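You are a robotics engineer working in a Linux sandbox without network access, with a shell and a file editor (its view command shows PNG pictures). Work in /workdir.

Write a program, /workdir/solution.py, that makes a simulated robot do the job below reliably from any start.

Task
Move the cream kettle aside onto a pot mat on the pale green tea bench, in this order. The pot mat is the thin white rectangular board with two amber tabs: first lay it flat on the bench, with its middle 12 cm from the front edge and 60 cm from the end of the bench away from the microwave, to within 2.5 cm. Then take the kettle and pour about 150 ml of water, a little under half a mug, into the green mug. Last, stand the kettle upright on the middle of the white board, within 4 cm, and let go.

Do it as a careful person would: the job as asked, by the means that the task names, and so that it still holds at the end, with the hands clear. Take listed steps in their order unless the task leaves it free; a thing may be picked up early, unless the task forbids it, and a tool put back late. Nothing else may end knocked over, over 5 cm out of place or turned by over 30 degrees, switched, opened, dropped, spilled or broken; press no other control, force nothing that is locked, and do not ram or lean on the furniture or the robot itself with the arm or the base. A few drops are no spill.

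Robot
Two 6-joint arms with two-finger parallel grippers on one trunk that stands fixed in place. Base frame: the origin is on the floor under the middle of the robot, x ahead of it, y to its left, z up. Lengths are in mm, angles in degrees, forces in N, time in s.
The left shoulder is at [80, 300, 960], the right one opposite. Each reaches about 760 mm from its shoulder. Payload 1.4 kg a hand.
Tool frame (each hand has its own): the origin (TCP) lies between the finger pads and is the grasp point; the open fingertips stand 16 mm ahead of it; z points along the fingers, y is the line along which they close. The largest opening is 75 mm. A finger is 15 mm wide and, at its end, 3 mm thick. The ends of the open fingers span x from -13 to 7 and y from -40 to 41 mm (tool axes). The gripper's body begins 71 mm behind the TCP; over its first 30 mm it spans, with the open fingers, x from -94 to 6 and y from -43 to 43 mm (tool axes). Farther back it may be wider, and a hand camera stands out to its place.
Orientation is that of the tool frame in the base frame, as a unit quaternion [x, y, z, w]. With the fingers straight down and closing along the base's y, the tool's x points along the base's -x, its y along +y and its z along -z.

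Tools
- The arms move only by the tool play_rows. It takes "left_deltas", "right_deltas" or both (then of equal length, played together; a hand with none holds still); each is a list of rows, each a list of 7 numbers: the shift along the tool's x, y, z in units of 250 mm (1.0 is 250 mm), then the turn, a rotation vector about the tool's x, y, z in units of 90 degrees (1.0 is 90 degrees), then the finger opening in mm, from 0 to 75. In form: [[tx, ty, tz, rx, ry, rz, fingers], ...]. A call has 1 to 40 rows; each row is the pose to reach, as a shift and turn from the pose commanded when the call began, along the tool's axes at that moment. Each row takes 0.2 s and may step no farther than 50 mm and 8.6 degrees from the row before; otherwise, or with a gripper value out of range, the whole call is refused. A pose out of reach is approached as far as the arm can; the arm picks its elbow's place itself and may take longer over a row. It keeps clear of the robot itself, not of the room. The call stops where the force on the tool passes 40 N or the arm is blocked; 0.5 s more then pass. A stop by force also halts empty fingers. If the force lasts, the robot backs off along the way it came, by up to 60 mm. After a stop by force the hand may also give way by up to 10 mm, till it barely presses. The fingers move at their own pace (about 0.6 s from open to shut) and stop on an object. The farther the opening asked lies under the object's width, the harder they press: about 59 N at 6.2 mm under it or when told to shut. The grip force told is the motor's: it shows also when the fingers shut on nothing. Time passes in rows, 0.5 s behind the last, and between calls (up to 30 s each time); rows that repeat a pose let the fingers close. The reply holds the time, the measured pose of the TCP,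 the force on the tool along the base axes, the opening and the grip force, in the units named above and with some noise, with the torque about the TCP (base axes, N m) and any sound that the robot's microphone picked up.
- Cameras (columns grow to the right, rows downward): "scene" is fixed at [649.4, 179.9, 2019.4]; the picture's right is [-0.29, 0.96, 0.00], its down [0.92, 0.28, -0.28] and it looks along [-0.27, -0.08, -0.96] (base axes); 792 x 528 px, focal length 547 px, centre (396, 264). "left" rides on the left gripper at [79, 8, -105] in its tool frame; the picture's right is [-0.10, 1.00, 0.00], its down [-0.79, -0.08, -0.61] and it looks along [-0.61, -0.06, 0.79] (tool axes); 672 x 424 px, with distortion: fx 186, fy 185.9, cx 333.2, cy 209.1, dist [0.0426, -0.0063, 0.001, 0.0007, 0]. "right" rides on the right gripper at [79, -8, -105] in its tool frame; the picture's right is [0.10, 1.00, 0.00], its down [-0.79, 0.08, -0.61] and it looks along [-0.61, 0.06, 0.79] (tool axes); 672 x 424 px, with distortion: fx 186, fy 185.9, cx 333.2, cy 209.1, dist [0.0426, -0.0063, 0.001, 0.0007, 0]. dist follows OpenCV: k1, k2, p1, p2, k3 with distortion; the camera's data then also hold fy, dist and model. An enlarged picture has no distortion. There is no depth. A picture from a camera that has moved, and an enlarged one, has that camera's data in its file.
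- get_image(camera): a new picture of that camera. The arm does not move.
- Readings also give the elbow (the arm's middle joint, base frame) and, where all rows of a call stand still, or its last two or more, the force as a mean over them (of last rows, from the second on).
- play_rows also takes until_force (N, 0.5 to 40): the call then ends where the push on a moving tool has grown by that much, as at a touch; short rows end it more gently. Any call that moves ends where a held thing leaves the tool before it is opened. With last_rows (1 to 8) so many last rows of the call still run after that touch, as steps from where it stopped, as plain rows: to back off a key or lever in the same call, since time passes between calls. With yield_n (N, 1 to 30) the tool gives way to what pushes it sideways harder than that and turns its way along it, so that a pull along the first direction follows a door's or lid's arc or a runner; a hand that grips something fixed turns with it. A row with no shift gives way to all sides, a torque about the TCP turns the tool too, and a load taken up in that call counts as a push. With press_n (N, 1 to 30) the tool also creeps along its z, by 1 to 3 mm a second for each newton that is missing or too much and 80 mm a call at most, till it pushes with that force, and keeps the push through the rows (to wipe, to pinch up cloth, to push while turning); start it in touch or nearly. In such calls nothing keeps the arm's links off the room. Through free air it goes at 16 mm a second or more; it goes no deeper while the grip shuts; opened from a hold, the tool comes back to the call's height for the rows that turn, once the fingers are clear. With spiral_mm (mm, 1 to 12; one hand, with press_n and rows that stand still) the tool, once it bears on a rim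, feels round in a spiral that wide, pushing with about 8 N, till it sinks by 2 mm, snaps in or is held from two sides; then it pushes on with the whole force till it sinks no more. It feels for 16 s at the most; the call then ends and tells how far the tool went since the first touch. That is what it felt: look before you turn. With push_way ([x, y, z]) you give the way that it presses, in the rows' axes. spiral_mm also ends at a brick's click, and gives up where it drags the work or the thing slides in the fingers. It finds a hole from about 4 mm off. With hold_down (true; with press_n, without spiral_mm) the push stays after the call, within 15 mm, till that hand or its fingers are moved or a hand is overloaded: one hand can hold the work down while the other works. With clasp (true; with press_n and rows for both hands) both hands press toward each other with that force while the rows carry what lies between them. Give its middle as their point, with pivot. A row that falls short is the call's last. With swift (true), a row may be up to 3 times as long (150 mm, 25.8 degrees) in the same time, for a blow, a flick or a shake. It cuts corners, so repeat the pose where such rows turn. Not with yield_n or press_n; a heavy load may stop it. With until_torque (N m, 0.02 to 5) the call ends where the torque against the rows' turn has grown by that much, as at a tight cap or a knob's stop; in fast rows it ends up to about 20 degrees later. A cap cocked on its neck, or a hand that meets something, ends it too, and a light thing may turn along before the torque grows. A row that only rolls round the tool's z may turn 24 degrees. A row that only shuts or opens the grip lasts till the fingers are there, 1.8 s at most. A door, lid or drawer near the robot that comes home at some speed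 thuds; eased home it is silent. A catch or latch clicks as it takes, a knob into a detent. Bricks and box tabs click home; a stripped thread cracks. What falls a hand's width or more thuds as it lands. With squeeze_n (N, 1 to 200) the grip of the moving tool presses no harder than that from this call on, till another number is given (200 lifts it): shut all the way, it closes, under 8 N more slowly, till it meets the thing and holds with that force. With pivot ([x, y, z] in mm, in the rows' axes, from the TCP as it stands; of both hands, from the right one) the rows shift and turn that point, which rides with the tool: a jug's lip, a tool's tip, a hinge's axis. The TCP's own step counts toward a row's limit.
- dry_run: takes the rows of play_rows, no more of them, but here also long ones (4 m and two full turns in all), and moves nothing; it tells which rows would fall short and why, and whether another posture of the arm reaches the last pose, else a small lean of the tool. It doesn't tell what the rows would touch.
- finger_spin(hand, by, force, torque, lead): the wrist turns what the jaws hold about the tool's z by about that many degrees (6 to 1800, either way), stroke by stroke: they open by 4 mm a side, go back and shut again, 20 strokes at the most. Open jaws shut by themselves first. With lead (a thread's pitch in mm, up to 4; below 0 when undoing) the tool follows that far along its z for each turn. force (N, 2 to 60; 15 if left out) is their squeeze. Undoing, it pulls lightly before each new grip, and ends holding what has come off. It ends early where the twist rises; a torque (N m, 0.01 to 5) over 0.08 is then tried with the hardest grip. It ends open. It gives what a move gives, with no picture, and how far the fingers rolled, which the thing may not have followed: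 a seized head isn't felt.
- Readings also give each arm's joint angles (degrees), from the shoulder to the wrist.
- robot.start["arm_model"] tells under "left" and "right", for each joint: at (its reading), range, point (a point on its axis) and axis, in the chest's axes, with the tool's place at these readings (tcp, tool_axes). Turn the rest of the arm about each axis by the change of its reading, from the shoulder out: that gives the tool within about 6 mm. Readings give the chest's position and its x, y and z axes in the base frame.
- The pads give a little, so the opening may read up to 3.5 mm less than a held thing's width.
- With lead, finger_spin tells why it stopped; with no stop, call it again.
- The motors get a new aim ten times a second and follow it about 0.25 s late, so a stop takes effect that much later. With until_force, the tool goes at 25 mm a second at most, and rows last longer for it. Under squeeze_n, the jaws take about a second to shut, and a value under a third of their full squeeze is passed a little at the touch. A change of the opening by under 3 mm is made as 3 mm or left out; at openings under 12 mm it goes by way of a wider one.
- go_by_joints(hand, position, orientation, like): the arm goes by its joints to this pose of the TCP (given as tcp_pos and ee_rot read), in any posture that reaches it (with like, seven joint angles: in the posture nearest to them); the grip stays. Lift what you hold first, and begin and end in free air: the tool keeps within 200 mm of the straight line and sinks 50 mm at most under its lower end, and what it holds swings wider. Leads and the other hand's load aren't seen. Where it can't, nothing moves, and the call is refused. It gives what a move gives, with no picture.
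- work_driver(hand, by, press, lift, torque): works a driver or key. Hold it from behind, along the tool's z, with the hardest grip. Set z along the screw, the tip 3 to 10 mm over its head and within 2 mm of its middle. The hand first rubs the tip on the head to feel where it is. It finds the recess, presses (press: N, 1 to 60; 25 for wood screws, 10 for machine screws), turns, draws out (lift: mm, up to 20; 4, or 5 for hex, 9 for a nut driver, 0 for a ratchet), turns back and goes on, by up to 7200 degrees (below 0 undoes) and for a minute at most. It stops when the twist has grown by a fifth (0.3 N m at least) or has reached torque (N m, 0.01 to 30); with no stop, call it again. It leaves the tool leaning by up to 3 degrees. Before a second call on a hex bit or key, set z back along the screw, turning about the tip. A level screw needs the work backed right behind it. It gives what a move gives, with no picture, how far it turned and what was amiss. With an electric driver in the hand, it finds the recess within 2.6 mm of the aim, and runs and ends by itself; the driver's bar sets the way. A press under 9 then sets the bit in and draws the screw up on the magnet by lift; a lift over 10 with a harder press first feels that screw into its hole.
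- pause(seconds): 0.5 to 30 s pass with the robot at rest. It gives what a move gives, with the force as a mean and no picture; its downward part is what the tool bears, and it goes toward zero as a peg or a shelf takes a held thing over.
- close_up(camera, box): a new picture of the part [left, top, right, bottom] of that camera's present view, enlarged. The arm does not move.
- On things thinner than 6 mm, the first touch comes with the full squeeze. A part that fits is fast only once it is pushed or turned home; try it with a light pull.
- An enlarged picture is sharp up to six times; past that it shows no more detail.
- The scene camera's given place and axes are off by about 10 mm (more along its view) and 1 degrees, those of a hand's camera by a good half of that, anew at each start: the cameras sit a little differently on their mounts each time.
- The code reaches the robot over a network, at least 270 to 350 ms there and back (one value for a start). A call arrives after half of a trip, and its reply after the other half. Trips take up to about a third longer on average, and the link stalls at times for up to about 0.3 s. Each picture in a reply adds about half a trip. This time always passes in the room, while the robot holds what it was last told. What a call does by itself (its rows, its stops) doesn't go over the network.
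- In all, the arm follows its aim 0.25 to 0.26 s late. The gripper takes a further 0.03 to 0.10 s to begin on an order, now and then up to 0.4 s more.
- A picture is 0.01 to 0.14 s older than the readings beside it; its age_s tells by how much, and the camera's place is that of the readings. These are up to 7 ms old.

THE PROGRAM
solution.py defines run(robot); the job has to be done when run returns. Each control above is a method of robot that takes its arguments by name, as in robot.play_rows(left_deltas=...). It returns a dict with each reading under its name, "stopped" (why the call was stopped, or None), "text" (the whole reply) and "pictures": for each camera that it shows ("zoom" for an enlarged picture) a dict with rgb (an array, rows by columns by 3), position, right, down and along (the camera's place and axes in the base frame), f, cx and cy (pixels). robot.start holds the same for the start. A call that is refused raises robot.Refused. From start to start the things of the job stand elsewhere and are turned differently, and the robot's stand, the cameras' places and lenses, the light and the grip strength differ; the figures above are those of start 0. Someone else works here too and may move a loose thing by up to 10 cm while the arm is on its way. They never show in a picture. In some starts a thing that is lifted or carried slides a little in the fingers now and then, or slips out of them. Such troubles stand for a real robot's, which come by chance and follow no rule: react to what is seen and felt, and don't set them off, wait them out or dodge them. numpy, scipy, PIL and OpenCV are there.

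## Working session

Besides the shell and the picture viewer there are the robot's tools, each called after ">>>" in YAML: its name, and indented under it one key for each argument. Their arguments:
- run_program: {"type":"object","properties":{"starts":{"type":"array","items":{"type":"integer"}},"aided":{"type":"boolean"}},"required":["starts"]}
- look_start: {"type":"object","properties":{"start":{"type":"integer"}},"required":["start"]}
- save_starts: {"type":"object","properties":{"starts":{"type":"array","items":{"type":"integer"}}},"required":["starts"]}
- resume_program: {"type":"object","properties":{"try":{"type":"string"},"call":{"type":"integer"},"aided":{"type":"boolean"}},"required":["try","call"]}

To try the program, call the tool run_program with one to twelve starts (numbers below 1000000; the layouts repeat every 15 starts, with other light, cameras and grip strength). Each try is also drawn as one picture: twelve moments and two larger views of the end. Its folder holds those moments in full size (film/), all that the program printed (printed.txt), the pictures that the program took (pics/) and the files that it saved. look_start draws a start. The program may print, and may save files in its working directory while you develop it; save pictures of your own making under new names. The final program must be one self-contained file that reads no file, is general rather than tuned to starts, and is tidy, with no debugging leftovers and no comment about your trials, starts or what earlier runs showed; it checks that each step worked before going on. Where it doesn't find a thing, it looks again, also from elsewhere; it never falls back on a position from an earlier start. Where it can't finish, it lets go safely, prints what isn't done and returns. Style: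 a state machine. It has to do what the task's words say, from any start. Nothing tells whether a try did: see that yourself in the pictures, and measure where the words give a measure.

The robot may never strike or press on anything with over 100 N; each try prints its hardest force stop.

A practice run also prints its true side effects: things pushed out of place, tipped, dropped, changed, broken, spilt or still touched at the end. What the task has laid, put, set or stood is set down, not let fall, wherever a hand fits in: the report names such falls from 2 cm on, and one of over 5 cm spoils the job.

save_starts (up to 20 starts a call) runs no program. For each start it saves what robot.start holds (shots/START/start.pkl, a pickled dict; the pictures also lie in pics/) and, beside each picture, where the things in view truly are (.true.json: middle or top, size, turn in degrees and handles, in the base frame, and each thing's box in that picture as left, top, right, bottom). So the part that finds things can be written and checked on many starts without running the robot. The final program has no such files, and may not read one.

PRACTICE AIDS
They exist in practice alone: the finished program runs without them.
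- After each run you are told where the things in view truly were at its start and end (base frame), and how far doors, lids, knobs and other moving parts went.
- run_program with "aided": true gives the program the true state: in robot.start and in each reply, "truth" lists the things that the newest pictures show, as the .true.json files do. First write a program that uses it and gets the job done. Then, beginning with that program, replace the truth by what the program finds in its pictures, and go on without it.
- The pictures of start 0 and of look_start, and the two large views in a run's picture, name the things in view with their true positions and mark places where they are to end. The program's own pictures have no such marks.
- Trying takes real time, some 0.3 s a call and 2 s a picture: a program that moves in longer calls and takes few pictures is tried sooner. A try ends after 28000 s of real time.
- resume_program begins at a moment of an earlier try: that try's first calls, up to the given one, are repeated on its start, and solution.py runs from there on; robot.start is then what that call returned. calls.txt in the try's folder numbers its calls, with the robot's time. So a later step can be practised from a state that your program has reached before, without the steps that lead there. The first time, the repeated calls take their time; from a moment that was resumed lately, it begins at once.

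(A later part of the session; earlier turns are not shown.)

>>> run_program:
  starts: [0,1,2,3,4,8,11,13]
  aided: true

```text
start 0: the program ran to its end; ended at 213 s after 89 calls; force stops 0; side effects: none; picture: runs/028_start0/film.png
truly, at the start (base frame, mm): place mat blank middle [381.0, -196.0, 902.0], turned -90.0 degrees; tea bench top [608.0, 200.0, 900.0], turned -90.0 degrees; kettle middle [688.0, 187.0, 1014.0], turned -90.0 degrees; mug middle [435.0, 381.0, 947.0], turned 84.0 degrees; teaspoon middle [343.0, -420.0, 907.0], turned -90.0 degrees; kitchen scale tare button middle [415.0, -455.0, 919.0], slid to -0.0 (shut 0.0, open 2.0); microwave timer dial middle [438.0, 517.0, 997.0], turned to 0.0 degrees (shut 0.0, open 300.0); microwave power dial middle [438.0, 517.0, 1094.0], turned to 180.0 degrees (shut 0.0, open 180.0); kitchen scale middle [501.0, -400.0, 909.0], turned -90.0 degrees; kettle switch middle [591.0, 163.0, 938.0], turned to 0.0 degrees (shut 0.0, open 14.0); tea bench first drawer middle [511.0, 530.0, 797.0], slid to 0.0 (shut 0.0, open 320.0); kettle lid middle [689.0, 215.0, 1115.0], turned to -0.0 degrees (shut 0.0, open 82.0); kettle base middle [688.0, 218.0, 911.0], turned -90.0 degrees; toaster browning dial middle [513.0, -130.0, 938.0], turned to 100.0 degrees (shut 0.0, open 250.0); toaster cancel button middle [516.0, -70.0, 938.0], slid to -0.0 (shut 0.0, open 2.0)
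truly, at the end (base frame, mm): place mat blank middle [456.0, 44.0, 902.0], turned -91.0 degrees; tea bench top [608.0, 200.0, 900.0], turned -90.0 degrees; kettle middle [445.0, 11.0, 1002.0], turned -100.0 degrees; mug middle [435.0, 381.0, 947.0], turned 84.0 degrees; kettle switch middle [345.0, 3.0, 926.0], turned to 0.0 degrees (shut 0.0, open 14.0); kettle lid middle [450.0, 38.0, 1103.0], turned to -0.0 degrees (shut 0.0, open 82.0); teaspoon middle [343.0, -420.0, 907.0], turned -90.0 degrees; kitchen scale tare button middle [415.0, -455.0, 919.0], slid to -0.0 (shut 0.0, open 2.0); kitchen scale middle [501.0, -400.0, 909.0], turned -90.0 degrees; toaster lever middle [622.0, -100.0, 1026.0], slid to -0.0 (shut 0.0, open 76.0); tea bench second drawer middle [511.0, -130.0, 797.0], slid to 0.0 (shut 0.0, open 320.0); toaster middle [653.0, -100.0, 995.0], turned -90.0 degrees
truly, parts that move: kitchen scale tare button slides from 0 (shut) to 2 (open) mm: -0 at the start, -0 to -0 on the way, -0 at the end; microwave timer dial turns from 0 (shut) to 300 (open) degrees: 0 at the start, 0 to 0 on the way, 0 at the end; microwave power dial turns from 0 (shut) to 180 (open) degrees: 180 at the start, 180 to 180 on the way, 180 at the end; kettle switch turns from 0 (shut) to 14 (open) degrees: 0 at the start, 0 to 0 on the way, 0 at the end; tea bench first drawer slides from 0 (shut) to 320 (open) mm: 0 at the start, 0 to 0 on the way, 0 at the end; kettle lid turns from 0 (shut) to 82 (open) degrees: -0 at the start, -0 to -0 on the way, -0 at the end; toaster browning dial turns from 0 (shut) to 250 (open) degrees: 100 at the start, 100 to 100 on the way, 100 at the end; toaster cancel button slides from 0 (shut) to 2 (open) mm: -0 at the start, -0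 to -0 on the way, -0 at the end
5:0.72/56 W 33.5:0.113 seen 4.0
76 180.7 [pour] lip true [-67.3 -25.9  64.6] est [-66.9 -23.7  68.3] tilt 51.5 rot err [0.9 0.9 0.3] trk [-1.6 -0.2  6.6] lead 24 gap 20.7 peak 82.0
78 180.7 [aim] mug err [-11.7  -9.6] lip true [-67.3 -25.9  64.6] est [-66.5 -23.6  68.3] tilt 51.5 rot err [0.7 0.8 0.2] Mug@s77:0.73/82 Mug@r78:0.66/82 Kettle@s77:0.71/110 Kettle@r78:0.71/67
79 180.7 [gauge] level 46.5 Mug@r79:0.72/56 W 46.5:0.134 seen 4.0
82 193.4 [bring_back] K [244.3 222.7 998.9] tilt 51.5 est-true [-9.9 -7.4  2.2] [ 0.6 -0.3 -0.5] trk [-1.6 -0.2  6.6] lead 24 gap 20.7 Mat@s82:0.86/122
84 199.2 [hover] K [418.   62.  964.3] tilt 3.7 est-true [-11.9  -2.6  17.2] [-0.3  0.6 -0.2] trk [-2.   0.1  2.9] lead 58 gap 20.7 Kettle@s84:0.75/137
88 212.3 [set_down] 
89 212.3 [check] mat true [ 6. -6.] yaw -91.0 kettle-mat [-5.9 -2.8  2. ] tilt 0.1 Kettle@s89:0.71/165
All done.


                                                                                                                                                                                                                                                                                                                                                                                                                                                                                                                                                                                                                                                                                                                                                                                                                                                                                                                                                                                                                                                                                                                                                                                                                                                                                                                                                                                                                                                                                                                                               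             
END 212.3 level 46.5 peak 82.2 todo [] {'survey': 2, 'find_kettle': 3, 'approach': 3, 'aim': 9, 'gauge': 8, 'pour': 7}

start 1: the program ran to its end; ended at 225 s after 95 calls; force stops 0; side effects: none; picture: runs/028_start1/film.png
truly, at the start (base frame, mm): place mat blank middle [446.0, -35.0, 902.0], turned -90.0 degrees; tea bench top [608.0, 250.0, 900.0], turned -90.0 degrees; kettle middle [688.0, 237.0, 1014.0], turned -90.0 degrees; mug middle [474.0, 459.0, 947.0], turned 50.0 degrees; teaspoon middle [370.0, -340.0, 907.0], turned -90.0 degrees; kitchen scale tare button middle [442.0, -375.0, 919.0], slid to -0.0 (shut 0.0, open 2.0); microwave timer dial middle [438.0, 566.0, 997.0], turned to 0.0 degrees (shut 0.0, open 300.0); microwave power dial middle [438.0, 566.0, 1094.0], turned to 180.0 degrees (shut 0.0, open 180.0); kettle switch middle [591.0, 213.0, 938.0], turned to 0.0 degrees (shut 0.0, open 14.0); kitchen scale middle [528.0, -320.0, 909.0], turned -90.0 degrees; toaster cancel button middle [543.0, 10.0, 938.0], slid to -0.0 (shut 0.0, open 2.0); kettle lid middle [689.0, 265.0, 1115.0], turned to -0.0 degrees (shut 0.0, open 82.0); kettle base middle [688.0, 268.0, 911.0], turned -90.0 degrees; tea bench first drawer middle [511.0, 580.0, 797.0], slid to 0.0 (shut 0.0, open 320.0); toaster browning dial middle [540.0, -50.0, 938.0], turned to 100.0 degrees (shut 0.0, open 250.0)
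truly, at the end (base frame, mm): place mat blank middle [456.0, 98.0, 902.0], turned -91.0 degrees; tea bench top [608.0, 250.0, 900.0], turned -90.0 degrees; kettle middle [442.0, 72.0, 1002.0], turned -100.0 degrees; mug middle [474.0, 459.0, 947.0], turned 51.0 degrees; kettle switch middle [343.0, 65.0, 926.0], turned to 0.0 degrees (shut 0.0, open 14.0); kettle lid middle [447.0, 100.0, 1103.0], turned to -0.0 degrees (shut 0.0, open 82.0); teaspoon middle [370.0, -340.0, 907.0], turned -90.0 degrees; kitchen scale tare button middle [442.0, -375.0, 919.0], slid to -0.0 (shut 0.0, open 2.0); tea bench second drawer middle [511.0, -80.0, 797.0], slid to 0.0 (shut 0.0, open 320.0); toaster lever middle [649.0, -20.0, 1026.0], slid to -0.0 (shut 0.0, open 76.0); kitchen scale middle [528.0, -320.0, 909.0], turned -90.0 degrees; toaster middle [680.0, -20.0, 995.0], turned -90.0 degrees
truly, parts that move: kitchen scale tare button slides from 0 (shut) to 2 (open) mm: -0 at the start, -0 to -0 on the way, -0 at the end; microwave timer dial turns from 0 (shut) to 300 (open) degrees: 0 at the start, 0 to 0 on the way, 0 at the end; microwave power dial turns from 0 (shut) to 180 (open) degrees: 180 at the start, 180 to 180 on the way, 180 at the end; kettle switch turns from 0 (shut) to 14 (open) degrees: 0 at the start, 0 to 0 on the way, 0 at the end; toaster cancel button slides from 0 (shut) to 2 (open) mm: -0 at the start, -0 to -0 on the way, -0 at the end; kettle lid turns from 0 (shut) to 82 (open) degrees: -0 at the start, -0 to -0 on the way, -0 at the end; tea bench first drawer slides from 0 (shut) to 320 (open) mm: 0 at the start, 0 to 0 on the way, 0 at the end; toaster browning dial turns from 0 (shut) to 250 (open) degrees: 100 at the start, 100 to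 100 on the way, 100 at the end
level 28.5 Mug@r81:0.74/71 W 28.5:0.097 seen 4.0
82 192.6 [pour] lip true [-63.8 -22.1  73.5] est [-64.3 -19.7  73.8] tilt 49.5 rot err [0.2 0.7 0.1] trk [-0.4  0.5  7.6] lead 49 gap 20.1 peak 82.7
84 192.6 [aim] mug err [  3.7 -10.9] lip true [-63.8 -22.1  73.5] est [-63.6 -20.   74. ] tilt 49.5 rot err [ 0.6  0.6 -0.2] Mug@s83:0.76/83 Mug@r84:0.67/74 Kettle@s83:0.74/146 Kettle@r84:0.69/76
85 192.6 [gauge] level 44.5 Mug@r85:0.75/68 W 44.5:0.122 seen 4.0
88 206.3 [bring_back] K [306.3 277.6 999.6] tilt 49.5 est-true [ 3.1 -7.4  0.5] [ 0.6 -0.1 -0.6] trk [-0.4  0.5  7.6] lead 49 gap 20.1 Mat@s88:0.87/122
90 211.6 [hover] K [408.  109.8 954.7] tilt 2.6 est-true [-4.4 -4.1 10.6] [ 0.2  1.3 -0.2] trk [-2.8  0.7 -6.8] lead 50 gap 20.1 Kettle@s90:0.75/137
94 224.0 [set_down] 
95 224.0 [check] mat true [ 6. -2.] yaw -91.0 kettle-mat [-8.8  5.1  2. ] tilt 0.1 Kettle@s95:0.72/171
All done.


                                                                                                                                                                                                                                                                                                                                                                                                                                                                                                                                                                                                                                                                                                                                                                                                                                                                                                                                                                                                                                                                                                                                                                                                                                                                                                                                                                                                                                                                                                                               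                             
END 224.0 level 44.5 peak 82.3 todo [] {'survey': 3, 'slide_mat': 2, 'aim': 9, 'gauge': 8, 'pour': 7}

start 2: the program ran to its end; ended at 303 s after 122 calls; force stops 0; side effects: none; picture: runs/028_start2/film.png
truly, at the start (base frame, mm): place mat blank middle [417.0, -126.0, 902.0], turned -90.0 degrees; tea bench top [608.0, 200.0, 900.0], turned -90.0 degrees; kettle middle [688.0, 187.0, 1014.0], turned -90.0 degrees; mug middle [421.0, 360.0, 947.0], turned 23.0 degrees; teaspoon middle [409.0, -420.0, 907.0], turned -90.0 degrees; microwave timer dial middle [438.0, 517.0, 997.0], turned to 0.0 degrees (shut 0.0, open 300.0); microwave power dial middle [438.0, 517.0, 1094.0], turned to 180.0 degrees (shut 0.0, open 180.0); kitchen scale tare button middle [481.0, -455.0, 919.0], slid to -0.0 (shut 0.0, open 2.0); kettle switch middle [591.0, 163.0, 938.0], turned to 0.0 degrees (shut 0.0, open 14.0); kitchen scale middle [567.0, -400.0, 909.0], turned -90.0 degrees; tea bench first drawer middle [511.0, 530.0, 797.0], slid to 0.0 (shut 0.0, open 320.0); kettle lid middle [689.0, 215.0, 1115.0], turned to -0.0 degrees (shut 0.0, open 82.0); kettle base middle [688.0, 218.0, 911.0], turned -90.0 degrees
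truly, at the end (base frame, mm): place mat blank middle [455.0, 46.0, 902.0], turned -94.0 degrees; tea bench top [608.0, 200.0, 900.0], turned -90.0 degrees; kettle middle [436.0, 12.0, 1002.0], turned -98.0 degrees; mug middle [421.0, 360.0, 947.0], turned 23.0 degrees; kettle switch middle [337.0, 2.0, 926.0], turned to 0.0 degrees (shut 0.0, open 14.0); kettle lid middle [441.0, 40.0, 1103.0], turned to -0.0 degrees (shut 0.0, open 82.0); teaspoon middle [409.0, -420.0, 907.0], turned -90.0 degrees; kitchen scale tare button middle [481.0, -455.0, 919.0], slid to -0.0 (shut 0.0, open 2.0); toaster cancel button middle [582.0, -70.0, 938.0], slid to -0.0 (shut 0.0, open 2.0); toaster browning dial middle [579.0, -130.0, 938.0], turned to 100.0 degrees (shut 0.0, open 250.0); tea bench second drawer middle [511.0, -130.0, 797.0], slid to 0.0 (shut 0.0, open 320.0); kitchen scale middle [567.0, -400.0, 909.0], turned -90.0 degrees; toaster lever middle [688.0, -100.0, 1026.0], slid to -0.0 (shut 0.0, open 76.0); toaster middle [719.0, -100.0, 995.0], turned -90.0 degrees
truly, parts that move: microwave timer dial turns from 0 (shut) to 300 (open) degrees: 0 at the start, 0 to 0 on the way, 0 at the end; microwave power dial turns from 0 (shut) to 180 (open) degrees: 180 at the start, 180 to 180 on the way, 180 at the end; kitchen scale tare button slides from 0 (shut) to 2 (open) mm: -0 at the start, -0 to -0 on the way, -0 at the end; kettle switch turns from 0 (shut) to 14 (open) degrees: 0 at the start, 0 to 0 on the way, 0 at the end; tea bench first drawer slides from 0 (shut) to 320 (open) mm: 0 at the start, 0 to 0 on the way, 0 at the end; kettle lid turns from 0 (shut) to 82 (open) degrees: -0 at the start, -0 to -0 on the way, -0 at the end; toaster browning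 dial turns from 0 (shut) to 250 (open) degrees: 100 at the start, 100 to 100 on the way, 100 at the end; toaster cancel button slides from 0 (shut) to 2 (open) mm: -0 at the start, -0 to -0 on the way, -0 at the end
.0:0.126 seen 4.0
109 270.2 [pour] lip true [-66.3 -25.2  62. ] est [-66.2 -24.5  62.9] tilt 50.8 rot err [-0.3  0.2  0.5] trk [-0.7 -0.8  2.7] lead 26 gap 20.6 peak 81.8
111 270.2 [aim] mug err [-9.9 -8.9] lip true [-66.1 -25.7  63.1] est [-65.6 -24.   65. ] tilt 50.7 rot err [-0.2  0.1  0.5] Mug@s110:0.50/84 Mug@r111:0.64/82 Kettle@s110:0.79/112 Kettle@r111:0.75/70
112 270.2 [gauge] level 47.5 Mug@r112:0.77/75 W 47.5:0.132 seen 4.0
115 282.9 [bring_back] K [214.6 214.3 994.7] tilt 50.7 est-true [-8.3 -8.2  3.7] [0.1 0.5 0.2] trk [-0.7 -0.8  2.7] lead 26 gap 20.6 Mat@s115:0.88/122
117 288.9 [hover] K [428.2  70.1 956.4] tilt 7.2 est-true [-5.6  5.5 10.9] [-0.4  0.4  0.5] trk [-7.4  0.9 -9.7] lead 58 gap 20.6 Kettle@s117:0.77/123
121 301.9 [set_down] 
122 301.9 [check] mat true [ 5. -4.] yaw -94.0 kettle-mat [-14.5  -2.    2.3] tilt 0.1 Kettle@s122:0.81/129
All done.


                                                                                                                                                                                                                                                                                                                                                                                                                                                                                                                                                                                                                                                                                                                                                                                                                                                                                                                                                                                                                                                                                                                                                                                                                                                                                                                                                     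                                                                                                                                                                                                       
END 301.9 level 47.5 peak 81.7 todo [] {'survey': 4, 'slide_mat': 3, 'line_up': 2, 'aim': 10, 'gauge': 8, 'pour': 7}

start 3: the program ran to its end; ended at 101 s after 40 calls; force stops 0; side effects: kettle base was pushed out of place; picture: runs/028_start3/film.png
truly, at the start (base frame, mm): place mat blank middle [436.0, -195.0, 902.0], turned -90.0 degrees; tea bench top [608.0, 100.0, 900.0], turned -90.0 degrees; kettle middle [688.0, 87.0, 1014.0], turned -90.0 degrees; mug middle [488.0, 242.0, 947.0], turned -6.0 degrees; microwave timer dial middle [438.0, 417.0, 997.0], turned to 0.0 degrees (shut 0.0, open 300.0); microwave power dial middle [438.0, 417.0, 1094.0], turned to 180.0 degrees (shut 0.0, open 180.0); teaspoon middle [370.0, -461.0, 907.0], turned -90.0 degrees; kitchen scale tare button middle [442.0, -496.0, 919.0], slid to -0.0 (shut 0.0, open 2.0); kitchen scale middle [528.0, -441.0, 909.0], turned -90.0 degrees; tea bench first drawer middle [511.0, 430.0, 797.0], slid to 0.0 (shut 0.0, open 320.0); microwave door middle [466.0, 646.0, 1041.0], turned to 0.0 degrees (shut 0.0, open 100.0); kettle switch middle [591.0, 63.0, 938.0], turned to 0.0 degrees (shut 0.0, open 14.0); tea bench second drawer middle [511.0, -230.0, 797.0], slid to 0.0 (shut 0.0, open 320.0); toaster browning dial middle [540.0, -171.0, 938.0], turned to 100.0 degrees (shut 0.0, open 250.0); kettle lid middle [689.0, 115.0, 1115.0], turned to -0.0 degrees (shut 0.0, open 82.0); kettle base middle [688.0, 118.0, 911.0], turned -90.0 degrees
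truly, at the end (base frame, mm): place mat blank middle [365.0, -120.0, 902.0], turned -68.0 degrees; tea bench top [608.0, 100.0, 900.0], turned -90.0 degrees; kettle middle [453.0, -106.0, 1021.0], turned -117.0 degrees; mug middle [488.0, 242.0, 947.0], turned -6.0 degrees; kettle switch middle [356.0, -83.0, 945.0], turned to 0.0 degrees (shut 0.0, open 14.0); kettle lid middle [466.0, -81.0, 1122.0], turned to -0.0 degrees (shut 0.0, open 82.0); teaspoon middle [370.0, -461.0, 907.0], turned -90.0 degrees; kitchen scale tare button middle [442.0, -496.0, 919.0], slid to -0.0 (shut 0.0, open 2.0); toaster browning dial middle [537.0, -199.0, 938.0], turned to 100.0 degrees (shut 0.0, open 250.0); kettle base middle [498.0, -23.0, 912.0], turned -95.0 degrees; kitchen scale middle [528.0, -441.0, 909.0], turned -90.0 degrees; toaster lever middle [642.0, -155.0, 1026.0], slid to -0.0 (shut 0.0, open 76.0); tea bench second drawer middle [511.0, -230.0, 797.0], slid to 0.0 (shut 0.0, open 320.0); toaster middle [673.0, -151.0, 995.0], turned -82.0 degrees
truly, parts that move: microwave timer dial turns from 0 (shut) to 300 (open) degrees: 0 at the start, 0 to 0 on the way, 0 at the end; microwave power dial turns from 0 (shut) to 180 (open) degrees: 180 at the start, 180 to 180 on the way, 180 at the end; kitchen scale tare button slides from 0 (shut) to 2 (open) mm: -0 at the start, -0 to -0 on the way, -0 at the end; tea bench first drawer slides from 0 (shut) to 320 (open) mm: 0 at the start, 0 to 0 on the way, 0 at the end; microwave door turns from 0 (shut) to 100 (open) degrees: 0 at the start, 0 to 0 on the way, 0 at the end; kettle switch turns from 0 (shut) to 14 (open) degrees: 0 at the start, 0 to 0 on the way, 0 at the end; tea bench second drawer slides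 from 0 (shut) to 320 (open) mm: 0 at the start, 0 to 0 on the way, 0 at the end; toaster browning dial turns from 0 (shut) to 250 (open) degrees: 100 at the start, 100 to 100 on the way, 100 at the end
-in-K [-177.2  -96.3  155.2] gap 52.0 Kettle@l22:0.45/149!
25 70.4 [find_kettle] K [688. 118. 916.] est-true [ 4.3 -9.2 15. ] [-0.   0.  -0.3] tcp-in-K [-177.2  -96.3  154.9] gap 52.0 Kettle@s24:0.80/209
32 79.7 [approach] K [688. 118. 916.] est-true [ 9.6  8.7 -5.2] [ 3.5  2.5 -0.2] tcp-in-K [  32.8 -118.1   99.2] gap 52.0 Kettle@l26:0.80/134 Kettle@l28:0.80/154 Kettle@l30:0.78/119
34 81.9 [grip] K [687.2 121.  916. ] est-true [ 6.5  6.1 -1.5] [3.2 3.2 2.3] tcp-in-K [  32.7 -124.7   97.9] gap 20.5 trk [-1.2 -3.4 -4. ] lead 15 gap 20.5 Kettle@l34:0.75/63
35 84.0 [lift] lip true [159.7 156.3 115. ] est [152.9 160.8 106.6] tilt 0.0 rot err [-0.2 -1.   1.9] trk [-0.2 -1.6  2.6] lead 59 gap 20.5
Step 'lift' failed: the left arm does not reach [ 720.   -4. 1082.].
40 101.3 [set_down] 
40 101.3 [give_up] 
Not done: pour the water; stand the kettle on the mat.


                                                                                                                                                                                                                                                                                                                                                                                                                                                                                                                                                                                                                                                                                                                                                                                                                                                                                                                                                                                                                                                                                                                                                                                                                                                                                                                                                                                 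                                                                                                                                                                           
END 101.3 level 0.0 peak 0.0 todo ['pour the water', 'stand the kettle on the mat'] {'survey': 2, 'find_kettle': 3, 'approach': 3}

start 4: the program ran to its end; ended at 187 s after 78 calls; force stops 0; side effects: kettle tipped; kitchen door leaf is still touched; kettle is still touched; kettle doesn't lie flat; picture: runs/028_start4/film.png
truly, at the start (base frame, mm): place mat blank middle [389.0, -240.0, 902.0], turned -90.0 degrees; tea bench top [608.0, 100.0, 900.0], turned -90.0 degrees; kettle middle [688.0, 87.0, 1014.0], turned -90.0 degrees; mug middle [418.0, 216.0, 947.0], turned 9.0 degrees; microwave timer dial middle [438.0, 417.0, 997.0], turned to 0.0 degrees (shut 0.0, open 300.0); microwave power dial middle [438.0, 417.0, 1094.0], turned to 180.0 degrees (shut 0.0, open 180.0); teaspoon middle [370.0, -546.0, 907.0], turned -90.0 degrees; kitchen scale middle [528.0, -526.0, 909.0], turned -90.0 degrees; tea bench first drawer middle [511.0, 430.0, 797.0], slid to 0.0 (shut 0.0, open 320.0); toaster browning dial middle [540.0, -256.0, 938.0], turned to 100.0 degrees (shut 0.0, open 250.0); kettle switch middle [591.0, 63.0, 938.0], turned to 0.0 degrees (shut 0.0, open 14.0); microwave door middle [466.0, 646.0, 1041.0], turned to 0.0 degrees (shut 0.0, open 100.0); toaster cancel button middle [543.0, -196.0, 938.0], slid to -0.0 (shut 0.0, open 2.0); tea bench second drawer middle [511.0, -230.0, 797.0], slid to 0.0 (shut 0.0, open 320.0); kitchen door lever middle [-31.0, 563.0, 1021.0], turned to -0.0 degrees (shut 0.0, open 40.0); kettle lid middle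 [689.0, 115.0, 1115.0], turned to -0.0 degrees (shut 0.0, open 82.0)
truly, at the end (base frame, mm): place mat blank middle [439.0, -54.0, 902.0], turned -92.0 degrees; tea bench top [608.0, 100.0, 900.0], turned -90.0 degrees; kettle middle [251.0, 187.0, 1006.0], turned -115.0 degrees; mug middle [418.0, 216.0, 947.0], turned 9.0 degrees; kettle lid middle [323.0, 236.0, 1064.0], turned to -0.0 degrees (shut 0.0, open 82.0); kettle switch middle [128.0, 207.0, 998.0], turned to -0.0 degrees (shut 0.0, open 14.0); teaspoon middle [370.0, -546.0, 907.0], turned -90.0 degrees; kitchen scale tare button middle [442.0, -581.0, 919.0], slid to -0.0 (shut 0.0, open 2.0); kitchen scale middle [528.0, -526.0, 909.0], turned -90.0 degrees; toaster browning dial middle [540.0, -256.0, 938.0], turned to 100.0 degrees (shut 0.0, open 250.0); microwave power dial middle [438.0, 417.0, 1094.0], turned to 180.0 degrees (shut 0.0, open 180.0); microwave timer dial middle [438.0, 417.0, 997.0], turned to 0.0 degrees (shut 0.0, open 300.0); tea bench second drawer middle [511.0, -230.0, 797.0], slid to 0.0 (shut 0.0, open 320.0); toaster lever middle [649.0, -226.0, 1026.0], slid to -0.0 (shut 0.0, open 76.0)
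truly, parts that move: microwave timer dial turns from 0 (shut) to 300 (open) degrees: 0 at the start, 0 to 0 on the way, 0 at the end; microwave power dial turns from 0 (shut) to 180 (open) degrees: 180 at the start, 180 to 180 on the way, 180 at the end; tea bench first drawer slides from 0 (shut) to 320 (open) mm: 0 at the start, 0 to 0 on the way, 0 at the end; toaster browning dial turns from 0 (shut) to 250 (open) degrees: 100 at the start, 100 to 100 on the way, 100 at the end; kettle switch turns from 0 (shut) to 14 (open) degrees: 0 at the start, 0 to 0 on the way, -0 at the end; microwave door turns from 0 (shut) to 100 (open) degrees: 0 at the start, 0 to 0 on the way, 0 at the end; toaster cancel button slides from 0 (shut) to 2 (open) mm: -0 at the start, -0 to -0 on the way, -0 at the end; tea bench second drawer slides from 0 (shut) to 320 (open) mm: 0 at the start, 0 to 0 on the way, 0 at the end
t forearm leant on something, up to 45 N', 'hardest press of base, trunk or arm so far: 43 N', 'stopped in row 7 (left hand): the arm was blocked (forearm on something outside); the commanded pose is now the measured one']
77 185.8 [hover] K [207.  157.7 956.2] tilt 42.7 est-true [-3.2 -2.2 -3.4] [-0.4  0.1  2.6] trk [0. 0. 0.] lead 0 gap 19.5
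Step 'hover' failed: the left arm was stopped with the kettle.
   >> 78 187.3 ['the left forearm leant on something, up to 44 N', 'hardest press of base, trunk or arm so far: 43 N', 'stopped in row 4 (left hand): the arm was blocked (forearm on something outside); the commanded pose is now the measured one']
78 187.3 [give_up] K [202.1 183.2 918.4] tilt 42.7 est-true [-7.1  2.3 -2.1] [0.7 0.9 2.4] trk [0. 0. 0.] lead 0 gap 19.5
Step 'give_up' failed: the left arm was stopped with the kettle.
Not done: stand the kettle on the mat.


                                                                                                                                                                                                                                                                                                                                                                                                                                                                                                                                                                                                                                                                                                                                                                                                                                                                                                                                                                                                                                                                                                                                                                                                                                                                                                                                                                                                                                                                                                                                                            
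END 187.3 level 45.0 peak 82.4 todo ['stand the kettle on the mat'] {'survey': 2, 'aim': 9, 'gauge': 8, 'pour': 7}

start 8: the program ran to its end; ended at 206 s after 81 calls; force stops 0; side effects: none; picture: runs/028_start8/film.png
truly, at the start (base frame, mm): place mat blank middle [509.0, -142.0, 902.0], turned -90.0 degrees; tea bench top [608.0, 150.0, 900.0], turned -90.0 degrees; kettle middle [688.0, 137.0, 1014.0], turned -90.0 degrees; mug middle [478.0, 182.0, 947.0], turned -109.0 degrees; microwave timer dial middle [438.0, 467.0, 997.0], turned to 0.0 degrees (shut 0.0, open 300.0); microwave power dial middle [438.0, 467.0, 1094.0], turned to 180.0 degrees (shut 0.0, open 180.0); teaspoon middle [423.0, -470.0, 907.0], turned -90.0 degrees; kitchen scale tare button middle [495.0, -505.0, 919.0], slid to -0.0 (shut 0.0, open 2.0); kettle switch middle [591.0, 113.0, 938.0], turned to 0.0 degrees (shut 0.0, open 14.0); tea bench first drawer middle [511.0, 480.0, 797.0], slid to 0.0 (shut 0.0, open 320.0); kitchen scale middle [581.0, -450.0, 909.0], turned -90.0 degrees; kettle lid middle [689.0, 165.0, 1115.0], turned to -0.0 degrees (shut 0.0, open 82.0); kettle base middle [688.0, 168.0, 911.0], turned -90.0 degrees; microwave door middle [466.0, 696.0, 1041.0], turned to 0.0 degrees (shut 0.0, open 100.0)
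truly, at the end (base frame, mm): place mat blank middle [452.0, -6.0, 902.0], turned -92.0 degrees; tea bench top [608.0, 150.0, 900.0], turned -90.0 degrees; kettle middle [446.0, -33.0, 1002.0], turned -100.0 degrees; mug middle [478.0, 182.0, 947.0], turned -108.0 degrees; kettle switch middle [347.0, -39.0, 926.0], turned to 0.0 degrees (shut 0.0, open 14.0); kettle lid middle [452.0, -5.0, 1103.0], turned to -0.0 degrees (shut 0.0, open 82.0); teaspoon middle [423.0, -470.0, 907.0], turned -90.0 degrees; kitchen scale tare button middle [495.0, -505.0, 919.0], slid to -0.0 (shut 0.0, open 2.0); toaster cancel button middle [596.0, -120.0, 938.0], slid to -0.0 (shut 0.0, open 2.0); toaster browning dial middle [593.0, -180.0, 938.0], turned to 100.0 degrees (shut 0.0, open 250.0); tea bench second drawer middle [511.0, -180.0, 797.0], slid to 0.0 (shut 0.0, open 320.0); kitchen scale middle [581.0, -450.0, 909.0], turned -90.0 degrees; toaster lever middle [702.0, -150.0, 1026.0], slid to -0.0 (shut 0.0, open 76.0); toaster middle [733.0, -150.0, 995.0], turned -90.0 degrees
truly, parts that move: microwave timer dial turns from 0 (shut) to 300 (open) degrees: 0 at the start, 0 to 0 on the way, 0 at the end; microwave power dial turns from 0 (shut) to 180 (open) degrees: 180 at the start, 180 to 180 on the way, 180 at the end; kitchen scale tare button slides from 0 (shut) to 2 (open) mm: -0 at the start, -0 to -0 on the way, -0 at the end; kettle switch turns from 0 (shut) to 14 (open) degrees: 0 at the start, 0 to 0 on the way, 0 at the end; tea bench first drawer slides from 0 (shut) to 320 (open) mm: 0 at the start, 0 to 0 on the way, 0 at the end; kettle lid turns from 0 (shut) to 82 (open) degrees: -0 at the start, -0 to -0 on the way, -0 at the end; microwave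 door turns from 0 (shut) to 100 (open) degrees: 0 at the start, 0 to 0 on the way, 0 at the end; toaster browning dial turns from 0 (shut) to 250 (open) degrees: 100 at the start, 100 to 100 on the way, 100 at the end
 161.9 [gauge] level 34.0 Mug@r67:0.75/82 W 34.0:0.119 seen 4.0
68 172.5 [pour] lip true [-65.3 -28.3  67.2] est [-64.8 -25.9  67.3] tilt 50.4 rot err [-0.  -0.1  0.1] trk [-4.2 -0.6  4.9] lead 44 gap 20.6 peak 81.9
70 172.5 [aim] mug err [-4.5 -6.5] lip true [-65.3 -28.3  67.2] est [-65.3 -25.1  67.4] tilt 50.4 rot err [ 0.1  0.3 -0. ] Mug@s69:0.72/76 Mug@r70:0.66/82 Kettle@s69:0.84/145 Kettle@r70:0.78/96
71 172.5 [gauge] level 44.5 Mug@r71:0.76/82 W 44.5:0.120 seen 4.0
74 185.2 [bring_back] K [251.3 150.9 998.7] tilt 50.7 est-true [-1.2 -3.6 -0.4] [ 0.3 -0.3 -0.2] trk [-4.2 -0.6  4.9] lead 44 gap 20.6 Mat@s74:0.89/122
76 192.1 [hover] K [414.   11.  962.6] tilt 3.4 est-true [-3.8  2.3 14.6] [ 0.2 -0.3  0.1] trk [-1.5  0.5  3.2] lead 53 gap 20.6 Kettle@s76:0.79/114
80 205.2 [set_down] 
81 205.2 [check] mat true [ 2. -6.] yaw -92.0 kettle-mat [-0.4  3.8  1.9] tilt 0.1 Kettle@s81:0.73/170
All done.


                                                                                                                                                                                                                                                                                                                                                                                                                                                                                                                                                                                                                                                                                                                                                                                                                                                                                                                                                                                                                                                                                                                                                                                                                                                                                                                    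                                                                                                                                                                                                                                        
END 205.2 level 44.5 peak 81.7 todo [] {'survey': 2, 'aim': 9, 'gauge': 8, 'pour': 7}

start 11: the program ran to its end; ended at 58 s after 17 calls; force stops 1, the hardest at 40 N; side effects: none; picture: runs/028_start11/film.png
truly, at the start (base frame, mm): place mat blank middle [419.0, -180.0, 902.0], turned -90.0 degrees; tea bench top [608.0, 100.0, 900.0], turned -90.0 degrees; kettle middle [688.0, 87.0, 1014.0], turned -90.0 degrees; mug middle [445.0, 179.0, 947.0], turned 7.0 degrees; microwave timer dial middle [438.0, 417.0, 997.0], turned to 0.0 degrees (shut 0.0, open 300.0); teaspoon middle [370.0, -460.0, 907.0], turned -90.0 degrees; microwave power dial middle [438.0, 417.0, 1094.0], turned to 180.0 degrees (shut 0.0, open 180.0); kitchen scale tare button middle [442.0, -495.0, 919.0], slid to -0.0 (shut 0.0, open 2.0); kitchen scale middle [528.0, -440.0, 909.0], turned -90.0 degrees; tea bench first drawer middle [511.0, 430.0, 797.0], slid to 0.0 (shut 0.0, open 320.0); microwave door middle [466.0, 646.0, 1041.0], turned to 0.0 degrees (shut 0.0, open 100.0); kettle switch middle [591.0, 63.0, 938.0], turned to 0.0 degrees (shut 0.0, open 14.0); tea bench second drawer middle [511.0, -230.0, 797.0], slid to 0.0 (shut 0.0, open 320.0); toaster browning dial middle [540.0, -170.0, 938.0], turned to 100.0 degrees (shut 0.0, open 250.0); kitchen door lever middle [-31.0, 563.0, 1021.0], turned to -0.0 degrees (shut 0.0, open 40.0); kettle lid middle [689.0, 115.0, 1115.0], turned to -0.0 degrees (shut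 0.0, open 82.0)
truly, at the end (base frame, mm): place mat blank middle [444.0, -57.0, 902.0], turned -91.0 degrees; tea bench top [608.0, 100.0, 900.0], turned -90.0 degrees; kettle middle [688.0, 87.0, 1014.0], turned -90.0 degrees; mug middle [445.0, 179.0, 947.0], turned 7.0 degrees; microwave power dial middle [438.0, 417.0, 1094.0], turned to 180.0 degrees (shut 0.0, open 180.0); teaspoon middle [370.0, -460.0, 907.0], turned -90.0 degrees; kitchen scale tare button middle [442.0, -495.0, 919.0], slid to -0.0 (shut 0.0, open 2.0); kettle lid middle [689.0, 115.0, 1115.0], turned to -0.0 degrees (shut 0.0, open 82.0); kettle switch middle [591.0, 63.0, 938.0], turned to 0.0 degrees (shut 0.0, open 14.0); kitchen scale middle [528.0, -440.0, 909.0], turned -90.0 degrees; kettle base middle [688.0, 118.0, 911.0], turned -90.0 degrees; tea bench first drawer middle [511.0, 430.0, 797.0], slid to 0.0 (shut 0.0, open 320.0); toaster cancel button middle [543.0, -110.0, 938.0], slid to -0.0 (shut 0.0, open 2.0); toaster browning dial middle [540.0, -170.0, 938.0], turned to 100.0 degrees (shut 0.0, open 250.0); microwave door middle [466.0, 646.0, 1041.0], turned to 0.0 degrees (shut 0.0, open 100.0); mug middle [680.0, 582.0, 1217.0], turned -90.0 degrees
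truly, parts that move: microwave timer dial turns from 0 (shut) to 300 (open) degrees: 0 at the start, 0 to 0 on the way, 0 at the end; microwave power dial turns from 0 (shut) to 180 (open) degrees: 180 at the start, 180 to 180 on the way, 180 at the end; kitchen scale tare button slides from 0 (shut) to 2 (open) mm: -0 at the start, -0 to -0 on the way, -0 at the end; tea bench first drawer slides from 0 (shut) to 320 (open) mm: 0 at the start, 0 to 0 on the way, 0 at the end; microwave door turns from 0 (shut) to 100 (open) degrees: 0 at the start, 0 to 0 on the way, 0 at the end; kettle switch turns from 0 (shut) to 14 (open) degrees: 0 at the start, 0 to 0 on the way, 0 at the end; tea bench second drawer slides from 0 (shut) to 320 (open) mm: 0 at the start, 0 to 0 on the way, 0 at the end; toaster browning dial turns from 0 (shut) to 250 (open) degrees: 100 at the start, 100 to 100 on the way, 100 at the end
3 7.2 [survey] mat true [ -31. -130.] yaw -90.0 est [ -24.1 -130.7] Mat@s2:0.87/122 Mat@r3:0.85/86 Bench@r3:0.67/109
11 31.9 [slide_mat] mat true [-6. -7.] yaw -91.0 Mat@r5:0.85/104
15 48.1 [survey] mat true [-6. -7.] yaw -91.0 est [-1.  -8.9] Mat@s13:0.87/122 Mat@r14:0.86/118 Bench@r14:0.67/108
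   >> 17 57.9 ['stopped in row 25 (left hand): the force on the tool passed its limit at 40 N (the readings are from after the stop); the commanded pose is now the measured one']
17 57.9 [find_kettle] K [688. 118. 916.] est-true [-12.    3.9  30.2] [ -0.    0.  -59.5] tcp-in-K [-201.3  119.3  181.3] gap 52.0 Kettle@s16:0.64/161
Step 'find_kettle' failed: the left arm was stopped.
17 57.9 [give_up] 
Not done: pour the water; stand the kettle on the mat.


                                                                                                                                                                                                                                                                                                                                                                                                                                                                                                                                                                                                                                                                                                                                                                                                                                                                                                                                                                                                                                                                                                                                                                                                                                                                                                                                                                                                                                                                                                                                                            
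END 57.9 level 0.0 peak 0.0 todo ['pour the water', 'stand the kettle on the mat'] {'survey': 2}

start 13: the program ran to its end; ended at 210 s after 83 calls; force stops 0; side effects: none; picture: runs/028_start13/film.png
truly, at the start (base frame, mm): place mat blank middle [472.0, -237.0, 902.0], turned -90.0 degrees; tea bench top [608.0, 100.0, 900.0], turned -90.0 degrees; kettle middle [688.0, 87.0, 1014.0], turned -90.0 degrees; mug middle [447.0, 234.0, 947.0], turned 135.0 degrees; microwave power dial middle [438.0, 417.0, 1094.0], turned to 180.0 degrees (shut 0.0, open 180.0); teaspoon middle [417.0, -520.0, 907.0], turned -90.0 degrees; kitchen scale tare button middle [489.0, -555.0, 919.0], slid to -0.0 (shut 0.0, open 2.0); tea bench first drawer middle [511.0, 430.0, 797.0], slid to 0.0 (shut 0.0, open 320.0); kitchen scale middle [575.0, -500.0, 909.0], turned -90.0 degrees; microwave door middle [466.0, 646.0, 1041.0], turned to 0.0 degrees (shut 0.0, open 100.0); kettle switch middle [591.0, 63.0, 938.0], turned to 0.0 degrees (shut 0.0, open 14.0); tea bench second drawer middle [511.0, -230.0, 797.0], slid to 0.0 (shut 0.0, open 320.0); toaster browning dial middle [587.0, -230.0, 938.0], turned to 100.0 degrees (shut 0.0, open 250.0); kettle lid middle [689.0, 115.0, 1115.0], turned to -0.0 degrees (shut 0.0, open 82.0); kettle base middle [688.0, 118.0, 911.0], turned -90.0 degrees
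truly, at the end (base frame, mm): place mat blank middle [452.0, -58.0, 902.0], turned -92.0 degrees; tea bench top [608.0, 100.0, 900.0], turned -90.0 degrees; kettle middle [446.0, -86.0, 1002.0], turned -98.0 degrees; mug middle [447.0, 234.0, 947.0], turned 135.0 degrees; kettle switch middle [347.0, -96.0, 926.0], turned to 0.0 degrees (shut 0.0, open 14.0); kettle lid middle [450.0, -58.0, 1103.0], turned to -0.0 degrees (shut 0.0, open 82.0); teaspoon middle [417.0, -520.0, 907.0], turned -90.0 degrees; toaster cancel button middle [590.0, -170.0, 938.0], slid to -0.0 (shut 0.0, open 2.0); toaster browning dial middle [587.0, -230.0, 938.0], turned to 100.0 degrees (shut 0.0, open 250.0); kitchen scale tare button middle [489.0, -555.0, 919.0], slid to -0.0 (shut 0.0, open 2.0); tea bench second drawer middle [511.0, -230.0, 797.0], slid to 0.0 (shut 0.0, open 320.0); kitchen scale middle [575.0, -500.0, 909.0], turned -90.0 degrees; toaster lever middle [696.0, -200.0, 1026.0], slid to -0.0 (shut 0.0, open 76.0); toaster middle [727.0, -200.0, 995.0], turned -90.0 degrees
truly, parts that move: microwave power dial turns from 0 (shut) to 180 (open) degrees: 180 at the start, 180 to 180 on the way, 180 at the end; kitchen scale tare button slides from 0 (shut) to 2 (open) mm: -0 at the start, -0 to -0 on the way, -0 at the end; tea bench first drawer slides from 0 (shut) to 320 (open) mm: 0 at the start, 0 to 0 on the way, 0 at the end; microwave door turns from 0 (shut) to 100 (open) degrees: 0 at the start, 0 to 0 on the way, 0 at the end; kettle switch turns from 0 (shut) to 14 (open) degrees: 0 at the start, 0 to 0 on the way, 0 at the end; tea bench second drawer slides from 0 (shut) to 320 (open) mm: 0 at the start, 0 to 0 on the way, 0 at the end; toaster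 browning dial turns from 0 (shut) to 250 (open) degrees: 100 at the start, 100 to 100 on the way, 100 at the end; kettle lid turns from 0 (shut) to 82 (open) degrees: -0 at the start, -0 to -0 on the way, -0 at the end
 [gauge] level 36.0 Mug@r69:0.78/82 W 36.0:0.120 seen 4.0
70 177.2 [pour] lip true [-63.9 -27.9  67.6] est [-63.5 -25.   68.4] tilt 51.2 rot err [ 0.9  0.5 -0.4] trk [-3.  -1.5  5.6] lead 32 gap 20.5 peak 81.5
72 177.2 [aim] mug err [12. -9.] lip true [-63.9 -27.9  67.6] est [-63.4 -25.1  67.9] tilt 51.2 rot err [ 0.8  0.6 -0.4] Mug@s71:0.75/62 Mug@r72:0.69/82 Kettle@s71:0.80/144 Kettle@r72:0.37/147!
73 177.2 [gauge] level 50.0 Mug@r73:0.78/82 W 50.0:0.133 seen 4.0
76 189.8 [bring_back] K [ 228.7  167.1 1001.9] tilt 51.8 est-true [15.9 -4.8 -2.6] [ 0.7 -1.2 -0.9] trk [-3.  -1.5  5.6] lead 32 gap 20.5 Mat@s76:0.89/122
78 196.8 [hover] K [414.  -63.4 957.5] tilt 1.9 est-true [  4.8 -12.1  14.9] [-0.2 -0.7 -1.1] trk [-5.4  1.6  2.1] lead 59 gap 20.1 Kettle@s78:0.83/159
82 209.8 [set_down] 
83 209.8 [check] mat true [ 2. -8.] yaw -92.0 kettle-mat [-1.5  4.   2.3] tilt 0.1 Kettle@s83:0.84/208
All done.


                                                                                                                                                                                                                                                                                                                                                                                                                                                                                                                                                                                                                                                                                                                                                                                                                                                                                                                                                                                                                                                                                                                                                                                                                                                                                                                   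                                                                                                                                                                                                                                         
END 209.8 level 50.0 peak 81.6 todo [] {'survey': 2, 'aim': 9, 'gauge': 8, 'pour': 7}
```

```bash
cd /workdir; grep -v '^ *$' runs/028_start3/printed.txt | cut -c1-230 | sed -n 4,12p; echo; grep -v '^ *$' runs/028_start0/printed.txt | cut -c1-230 | sed -n 4,13p; echo; grep '>>' runs/028_start4/printed.txt | cut -c1-200; grep 'line_up' runs/028_start4/printed.txt; echo; grep -h -B2 'line_up' runs/028_start2/printed.txt | cut -c1-250 | tail -3; grep -h -E 'survey|slide' runs/028_start2/printed.txt | cut -c1-80
```

```text
16 56.4 [find_kettle] K [688. 118. 916.] est-true [ 4.2 -9.2 15.1] [-0.   0.  -0.3] tcp-in-K [-177.4  -95.9  156.2] gap 52.0 Kettle@s15:0.80/209
17 56.4 [find_mug] mug err [ 8.1 -8.9] Mug@s17:0.58/83
19 58.9 [approach] K [688. 118. 916.] est-true [ 4.2 -9.2 15.1] [-0.   0.  -0.3] tcp-in-K [-177.5  -96.1  156.4] gap 52.0 Kettle@l18:0.46/148!
21 63.7 [find_kettle] K [688. 118. 916.] est-true [ 4.4 -9.2 15. ] [-0.   0.  -0.3] tcp-in-K [-177.1  -96.3  155.2] gap 52.0 Kettle@s20:0.80/209
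23 65.5 [approach] K [688. 118. 916.] est-true [ 4.4 -9.2 15. ] [-0.   0.  -0.3] tcp-in-K [-177.2  -96.3  155.2] gap 52.0 Kettle@l22:0.45/149!
25 70.4 [find_kettle] K [688. 118. 916.] est-true [ 4.3 -9.2 15. ] [-0.   0.  -0.3] tcp-in-K [-177.2  -96.3  154.9] gap 52.0 Kettle@s24:0.80/209
32 79.7 [approach] K [688. 118. 916.] est-true [ 9.6  8.7 -5.2] [ 3.5  2.5 -0.2] tcp-in-K [  32.8 -118.1   99.2] gap 52.0 Kettle@l26:0.80/134 Kettle@l28:0.80/154 Kettle@l30:0.78/119
34 81.9 [grip] K [687.2 121.  916. ] est-true [ 6.5  6.1 -1.5] [3.2 3.2 2.3] tcp-in-K [  32.7 -124.7   97.9] gap 20.5 trk [-1.2 -3.4 -4. ] lead 15 gap 20.5 Kettle@l34:0.75/63
35 84.0 [lift] lip true [159.7 156.3 115. ] est [152.9 160.8 106.6] tilt 0.0 rot err [-0.2 -1.   1.9] trk [-0.2 -1.6  2.6] lead 59 gap 20.5

16 58.5 [find_kettle] K [688. 218. 916.] est-true [ -3.6  11.6 -34.8] [-0.  -0.   1.3] tcp-in-K [-184.2  -78.1  104.2] gap 51.9 Kettle@s15:0.62/99
17 58.5 [find_mug] mug err [-8.8 -3.5] Mug@s17:0.53/84
19 61.0 [approach] K [688. 218. 916.] est-true [ -3.6  11.6 -34.8] [-0.  -0.   1.3] tcp-in-K [-184.3  -78.2  103.9] gap 51.9 Kettle@l18:0.45/171!
21 65.6 [find_kettle] K [688. 218. 916.] est-true [ -3.7  11.6 -35.7] [-0.  -0.   1.2] tcp-in-K [-183.8  -78.1  102.3] gap 51.9 Kettle@s20:0.62/99
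23 67.3 [approach] K [688. 218. 916.] est-true [ -3.7  11.6 -35.7] [-0.  -0.   1.2] tcp-in-K [-184.   -78.5  102.1] gap 51.9 Kettle@l22:0.38/166!
25 72.0 [find_kettle] K [688. 218. 916.] est-true [ -3.1  10.6 -23.3] [-0.  -0.   1.2] tcp-in-K [-182.   -80.4  117.9] gap 51.9 Kettle@s24:0.53/99
31 79.7 [approach] K [688. 218. 916.] est-true [ 1.6 -5.   4.5] [-3.5 -1.3 -1.7] tcp-in-K [  14.2 -117.8  128.1] gap 51.9 Kettle@l26:0.78/176 Kettle@l28:0.83/132 Kettle@l30:0.80/100
33 81.7 [grip] K [688. 219. 916.] est-true [ 1.7 -2.8  4.1] [-3.3 -1.1 -2.2] tcp-in-K [  14.  -121.3  127.9] gap 20.7 trk [-0.4 -1.7  0.6] lead 7 gap 20.7 Kettle@l33:0.73/49
35 92.2 [lift] lip true [-69.5 -45.3 103.8] est [-61.4 -32.  118.9] tilt 54.2 rot err [ 2.   1.7 -2.5] trk [-1.8 -0.6  2.1] lead 36 gap 20.7
40 105.4 [line_up] lip true [-69.5 -46.  102.8] est [-61.5 -31.9 118.9] tilt 54.5 rot err [ 2.3  1.7 -2.5] trk [-1.8 -0.5  2.1] lead 36 gap 20.7 bearing -38 view [  51.    36.9   32.5   18.1   47.7 -110. ]

   >> 77 185.8 ['the left forearm leant on something, up to 45 N', 'hardest press of base, trunk or arm so far: 43 N', 'stopped in row 7 (left hand): the arm was blocked (forearm on something outside)
   >> 78 187.3 ['the left forearm leant on something, up to 44 N', 'hardest press of base, trunk or arm so far: 43 N', 'stopped in row 4 (left hand): the arm was blocked (forearm on something outside)
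34 93.9 [line_up] lip true [-43.7 -50.1 109.1] est [-60.2 -32.7 120.7] tilt 53.2 rot err [ 1.3 -6.   5.6] trk [-1.4 -3.   2.7] lead 35 gap 20.4 bearing -60 view [  40.    37.    22.7   41.6   35.4 -101.2]


                                                                                                                                                                                                                                                          
END 301.9 level 47.5 peak 81.7 todo [] {'survey': 4, 'slide_mat': 3, 'line_up': 2, 'aim': 10, 'gauge': 8, 'pour': 7}
3 7.2 [survey] mat true [ -33. -176.] yaw -90.0 est [ -27.6 -177.2] Mat@s2:0.83/
10 30.1 [slide_mat] mat true [  4. -61.] yaw -94.0 Mat@r5:0.85/103
13 35.0 [survey] mat true [  4. -61.] yaw -94.0 est [  9.2 -61.2] Mat@s12:0.71/1
21 56.6 [slide_mat] mat true [  6. -14.] yaw -94.0 Mat@r15:0.84/101
24 61.7 [survey] mat true [  6. -14.] yaw -94.0 est [ 10.7 -14.5] Mat@s23:0.67/1
32 83.2 [slide_mat] mat true [ 4. -4.] yaw -94.0 Mat@r26:0.85/103
36 99.6 [survey] mat true [ 4. -4.] yaw -94.0 est [ 9.1 -4.6] Mat@s34:0.66/122 M
END 301.9 level 47.5 peak 81.7 todo [] {'survey': 4, 'slide_mat': 3, 'line_up': 
```

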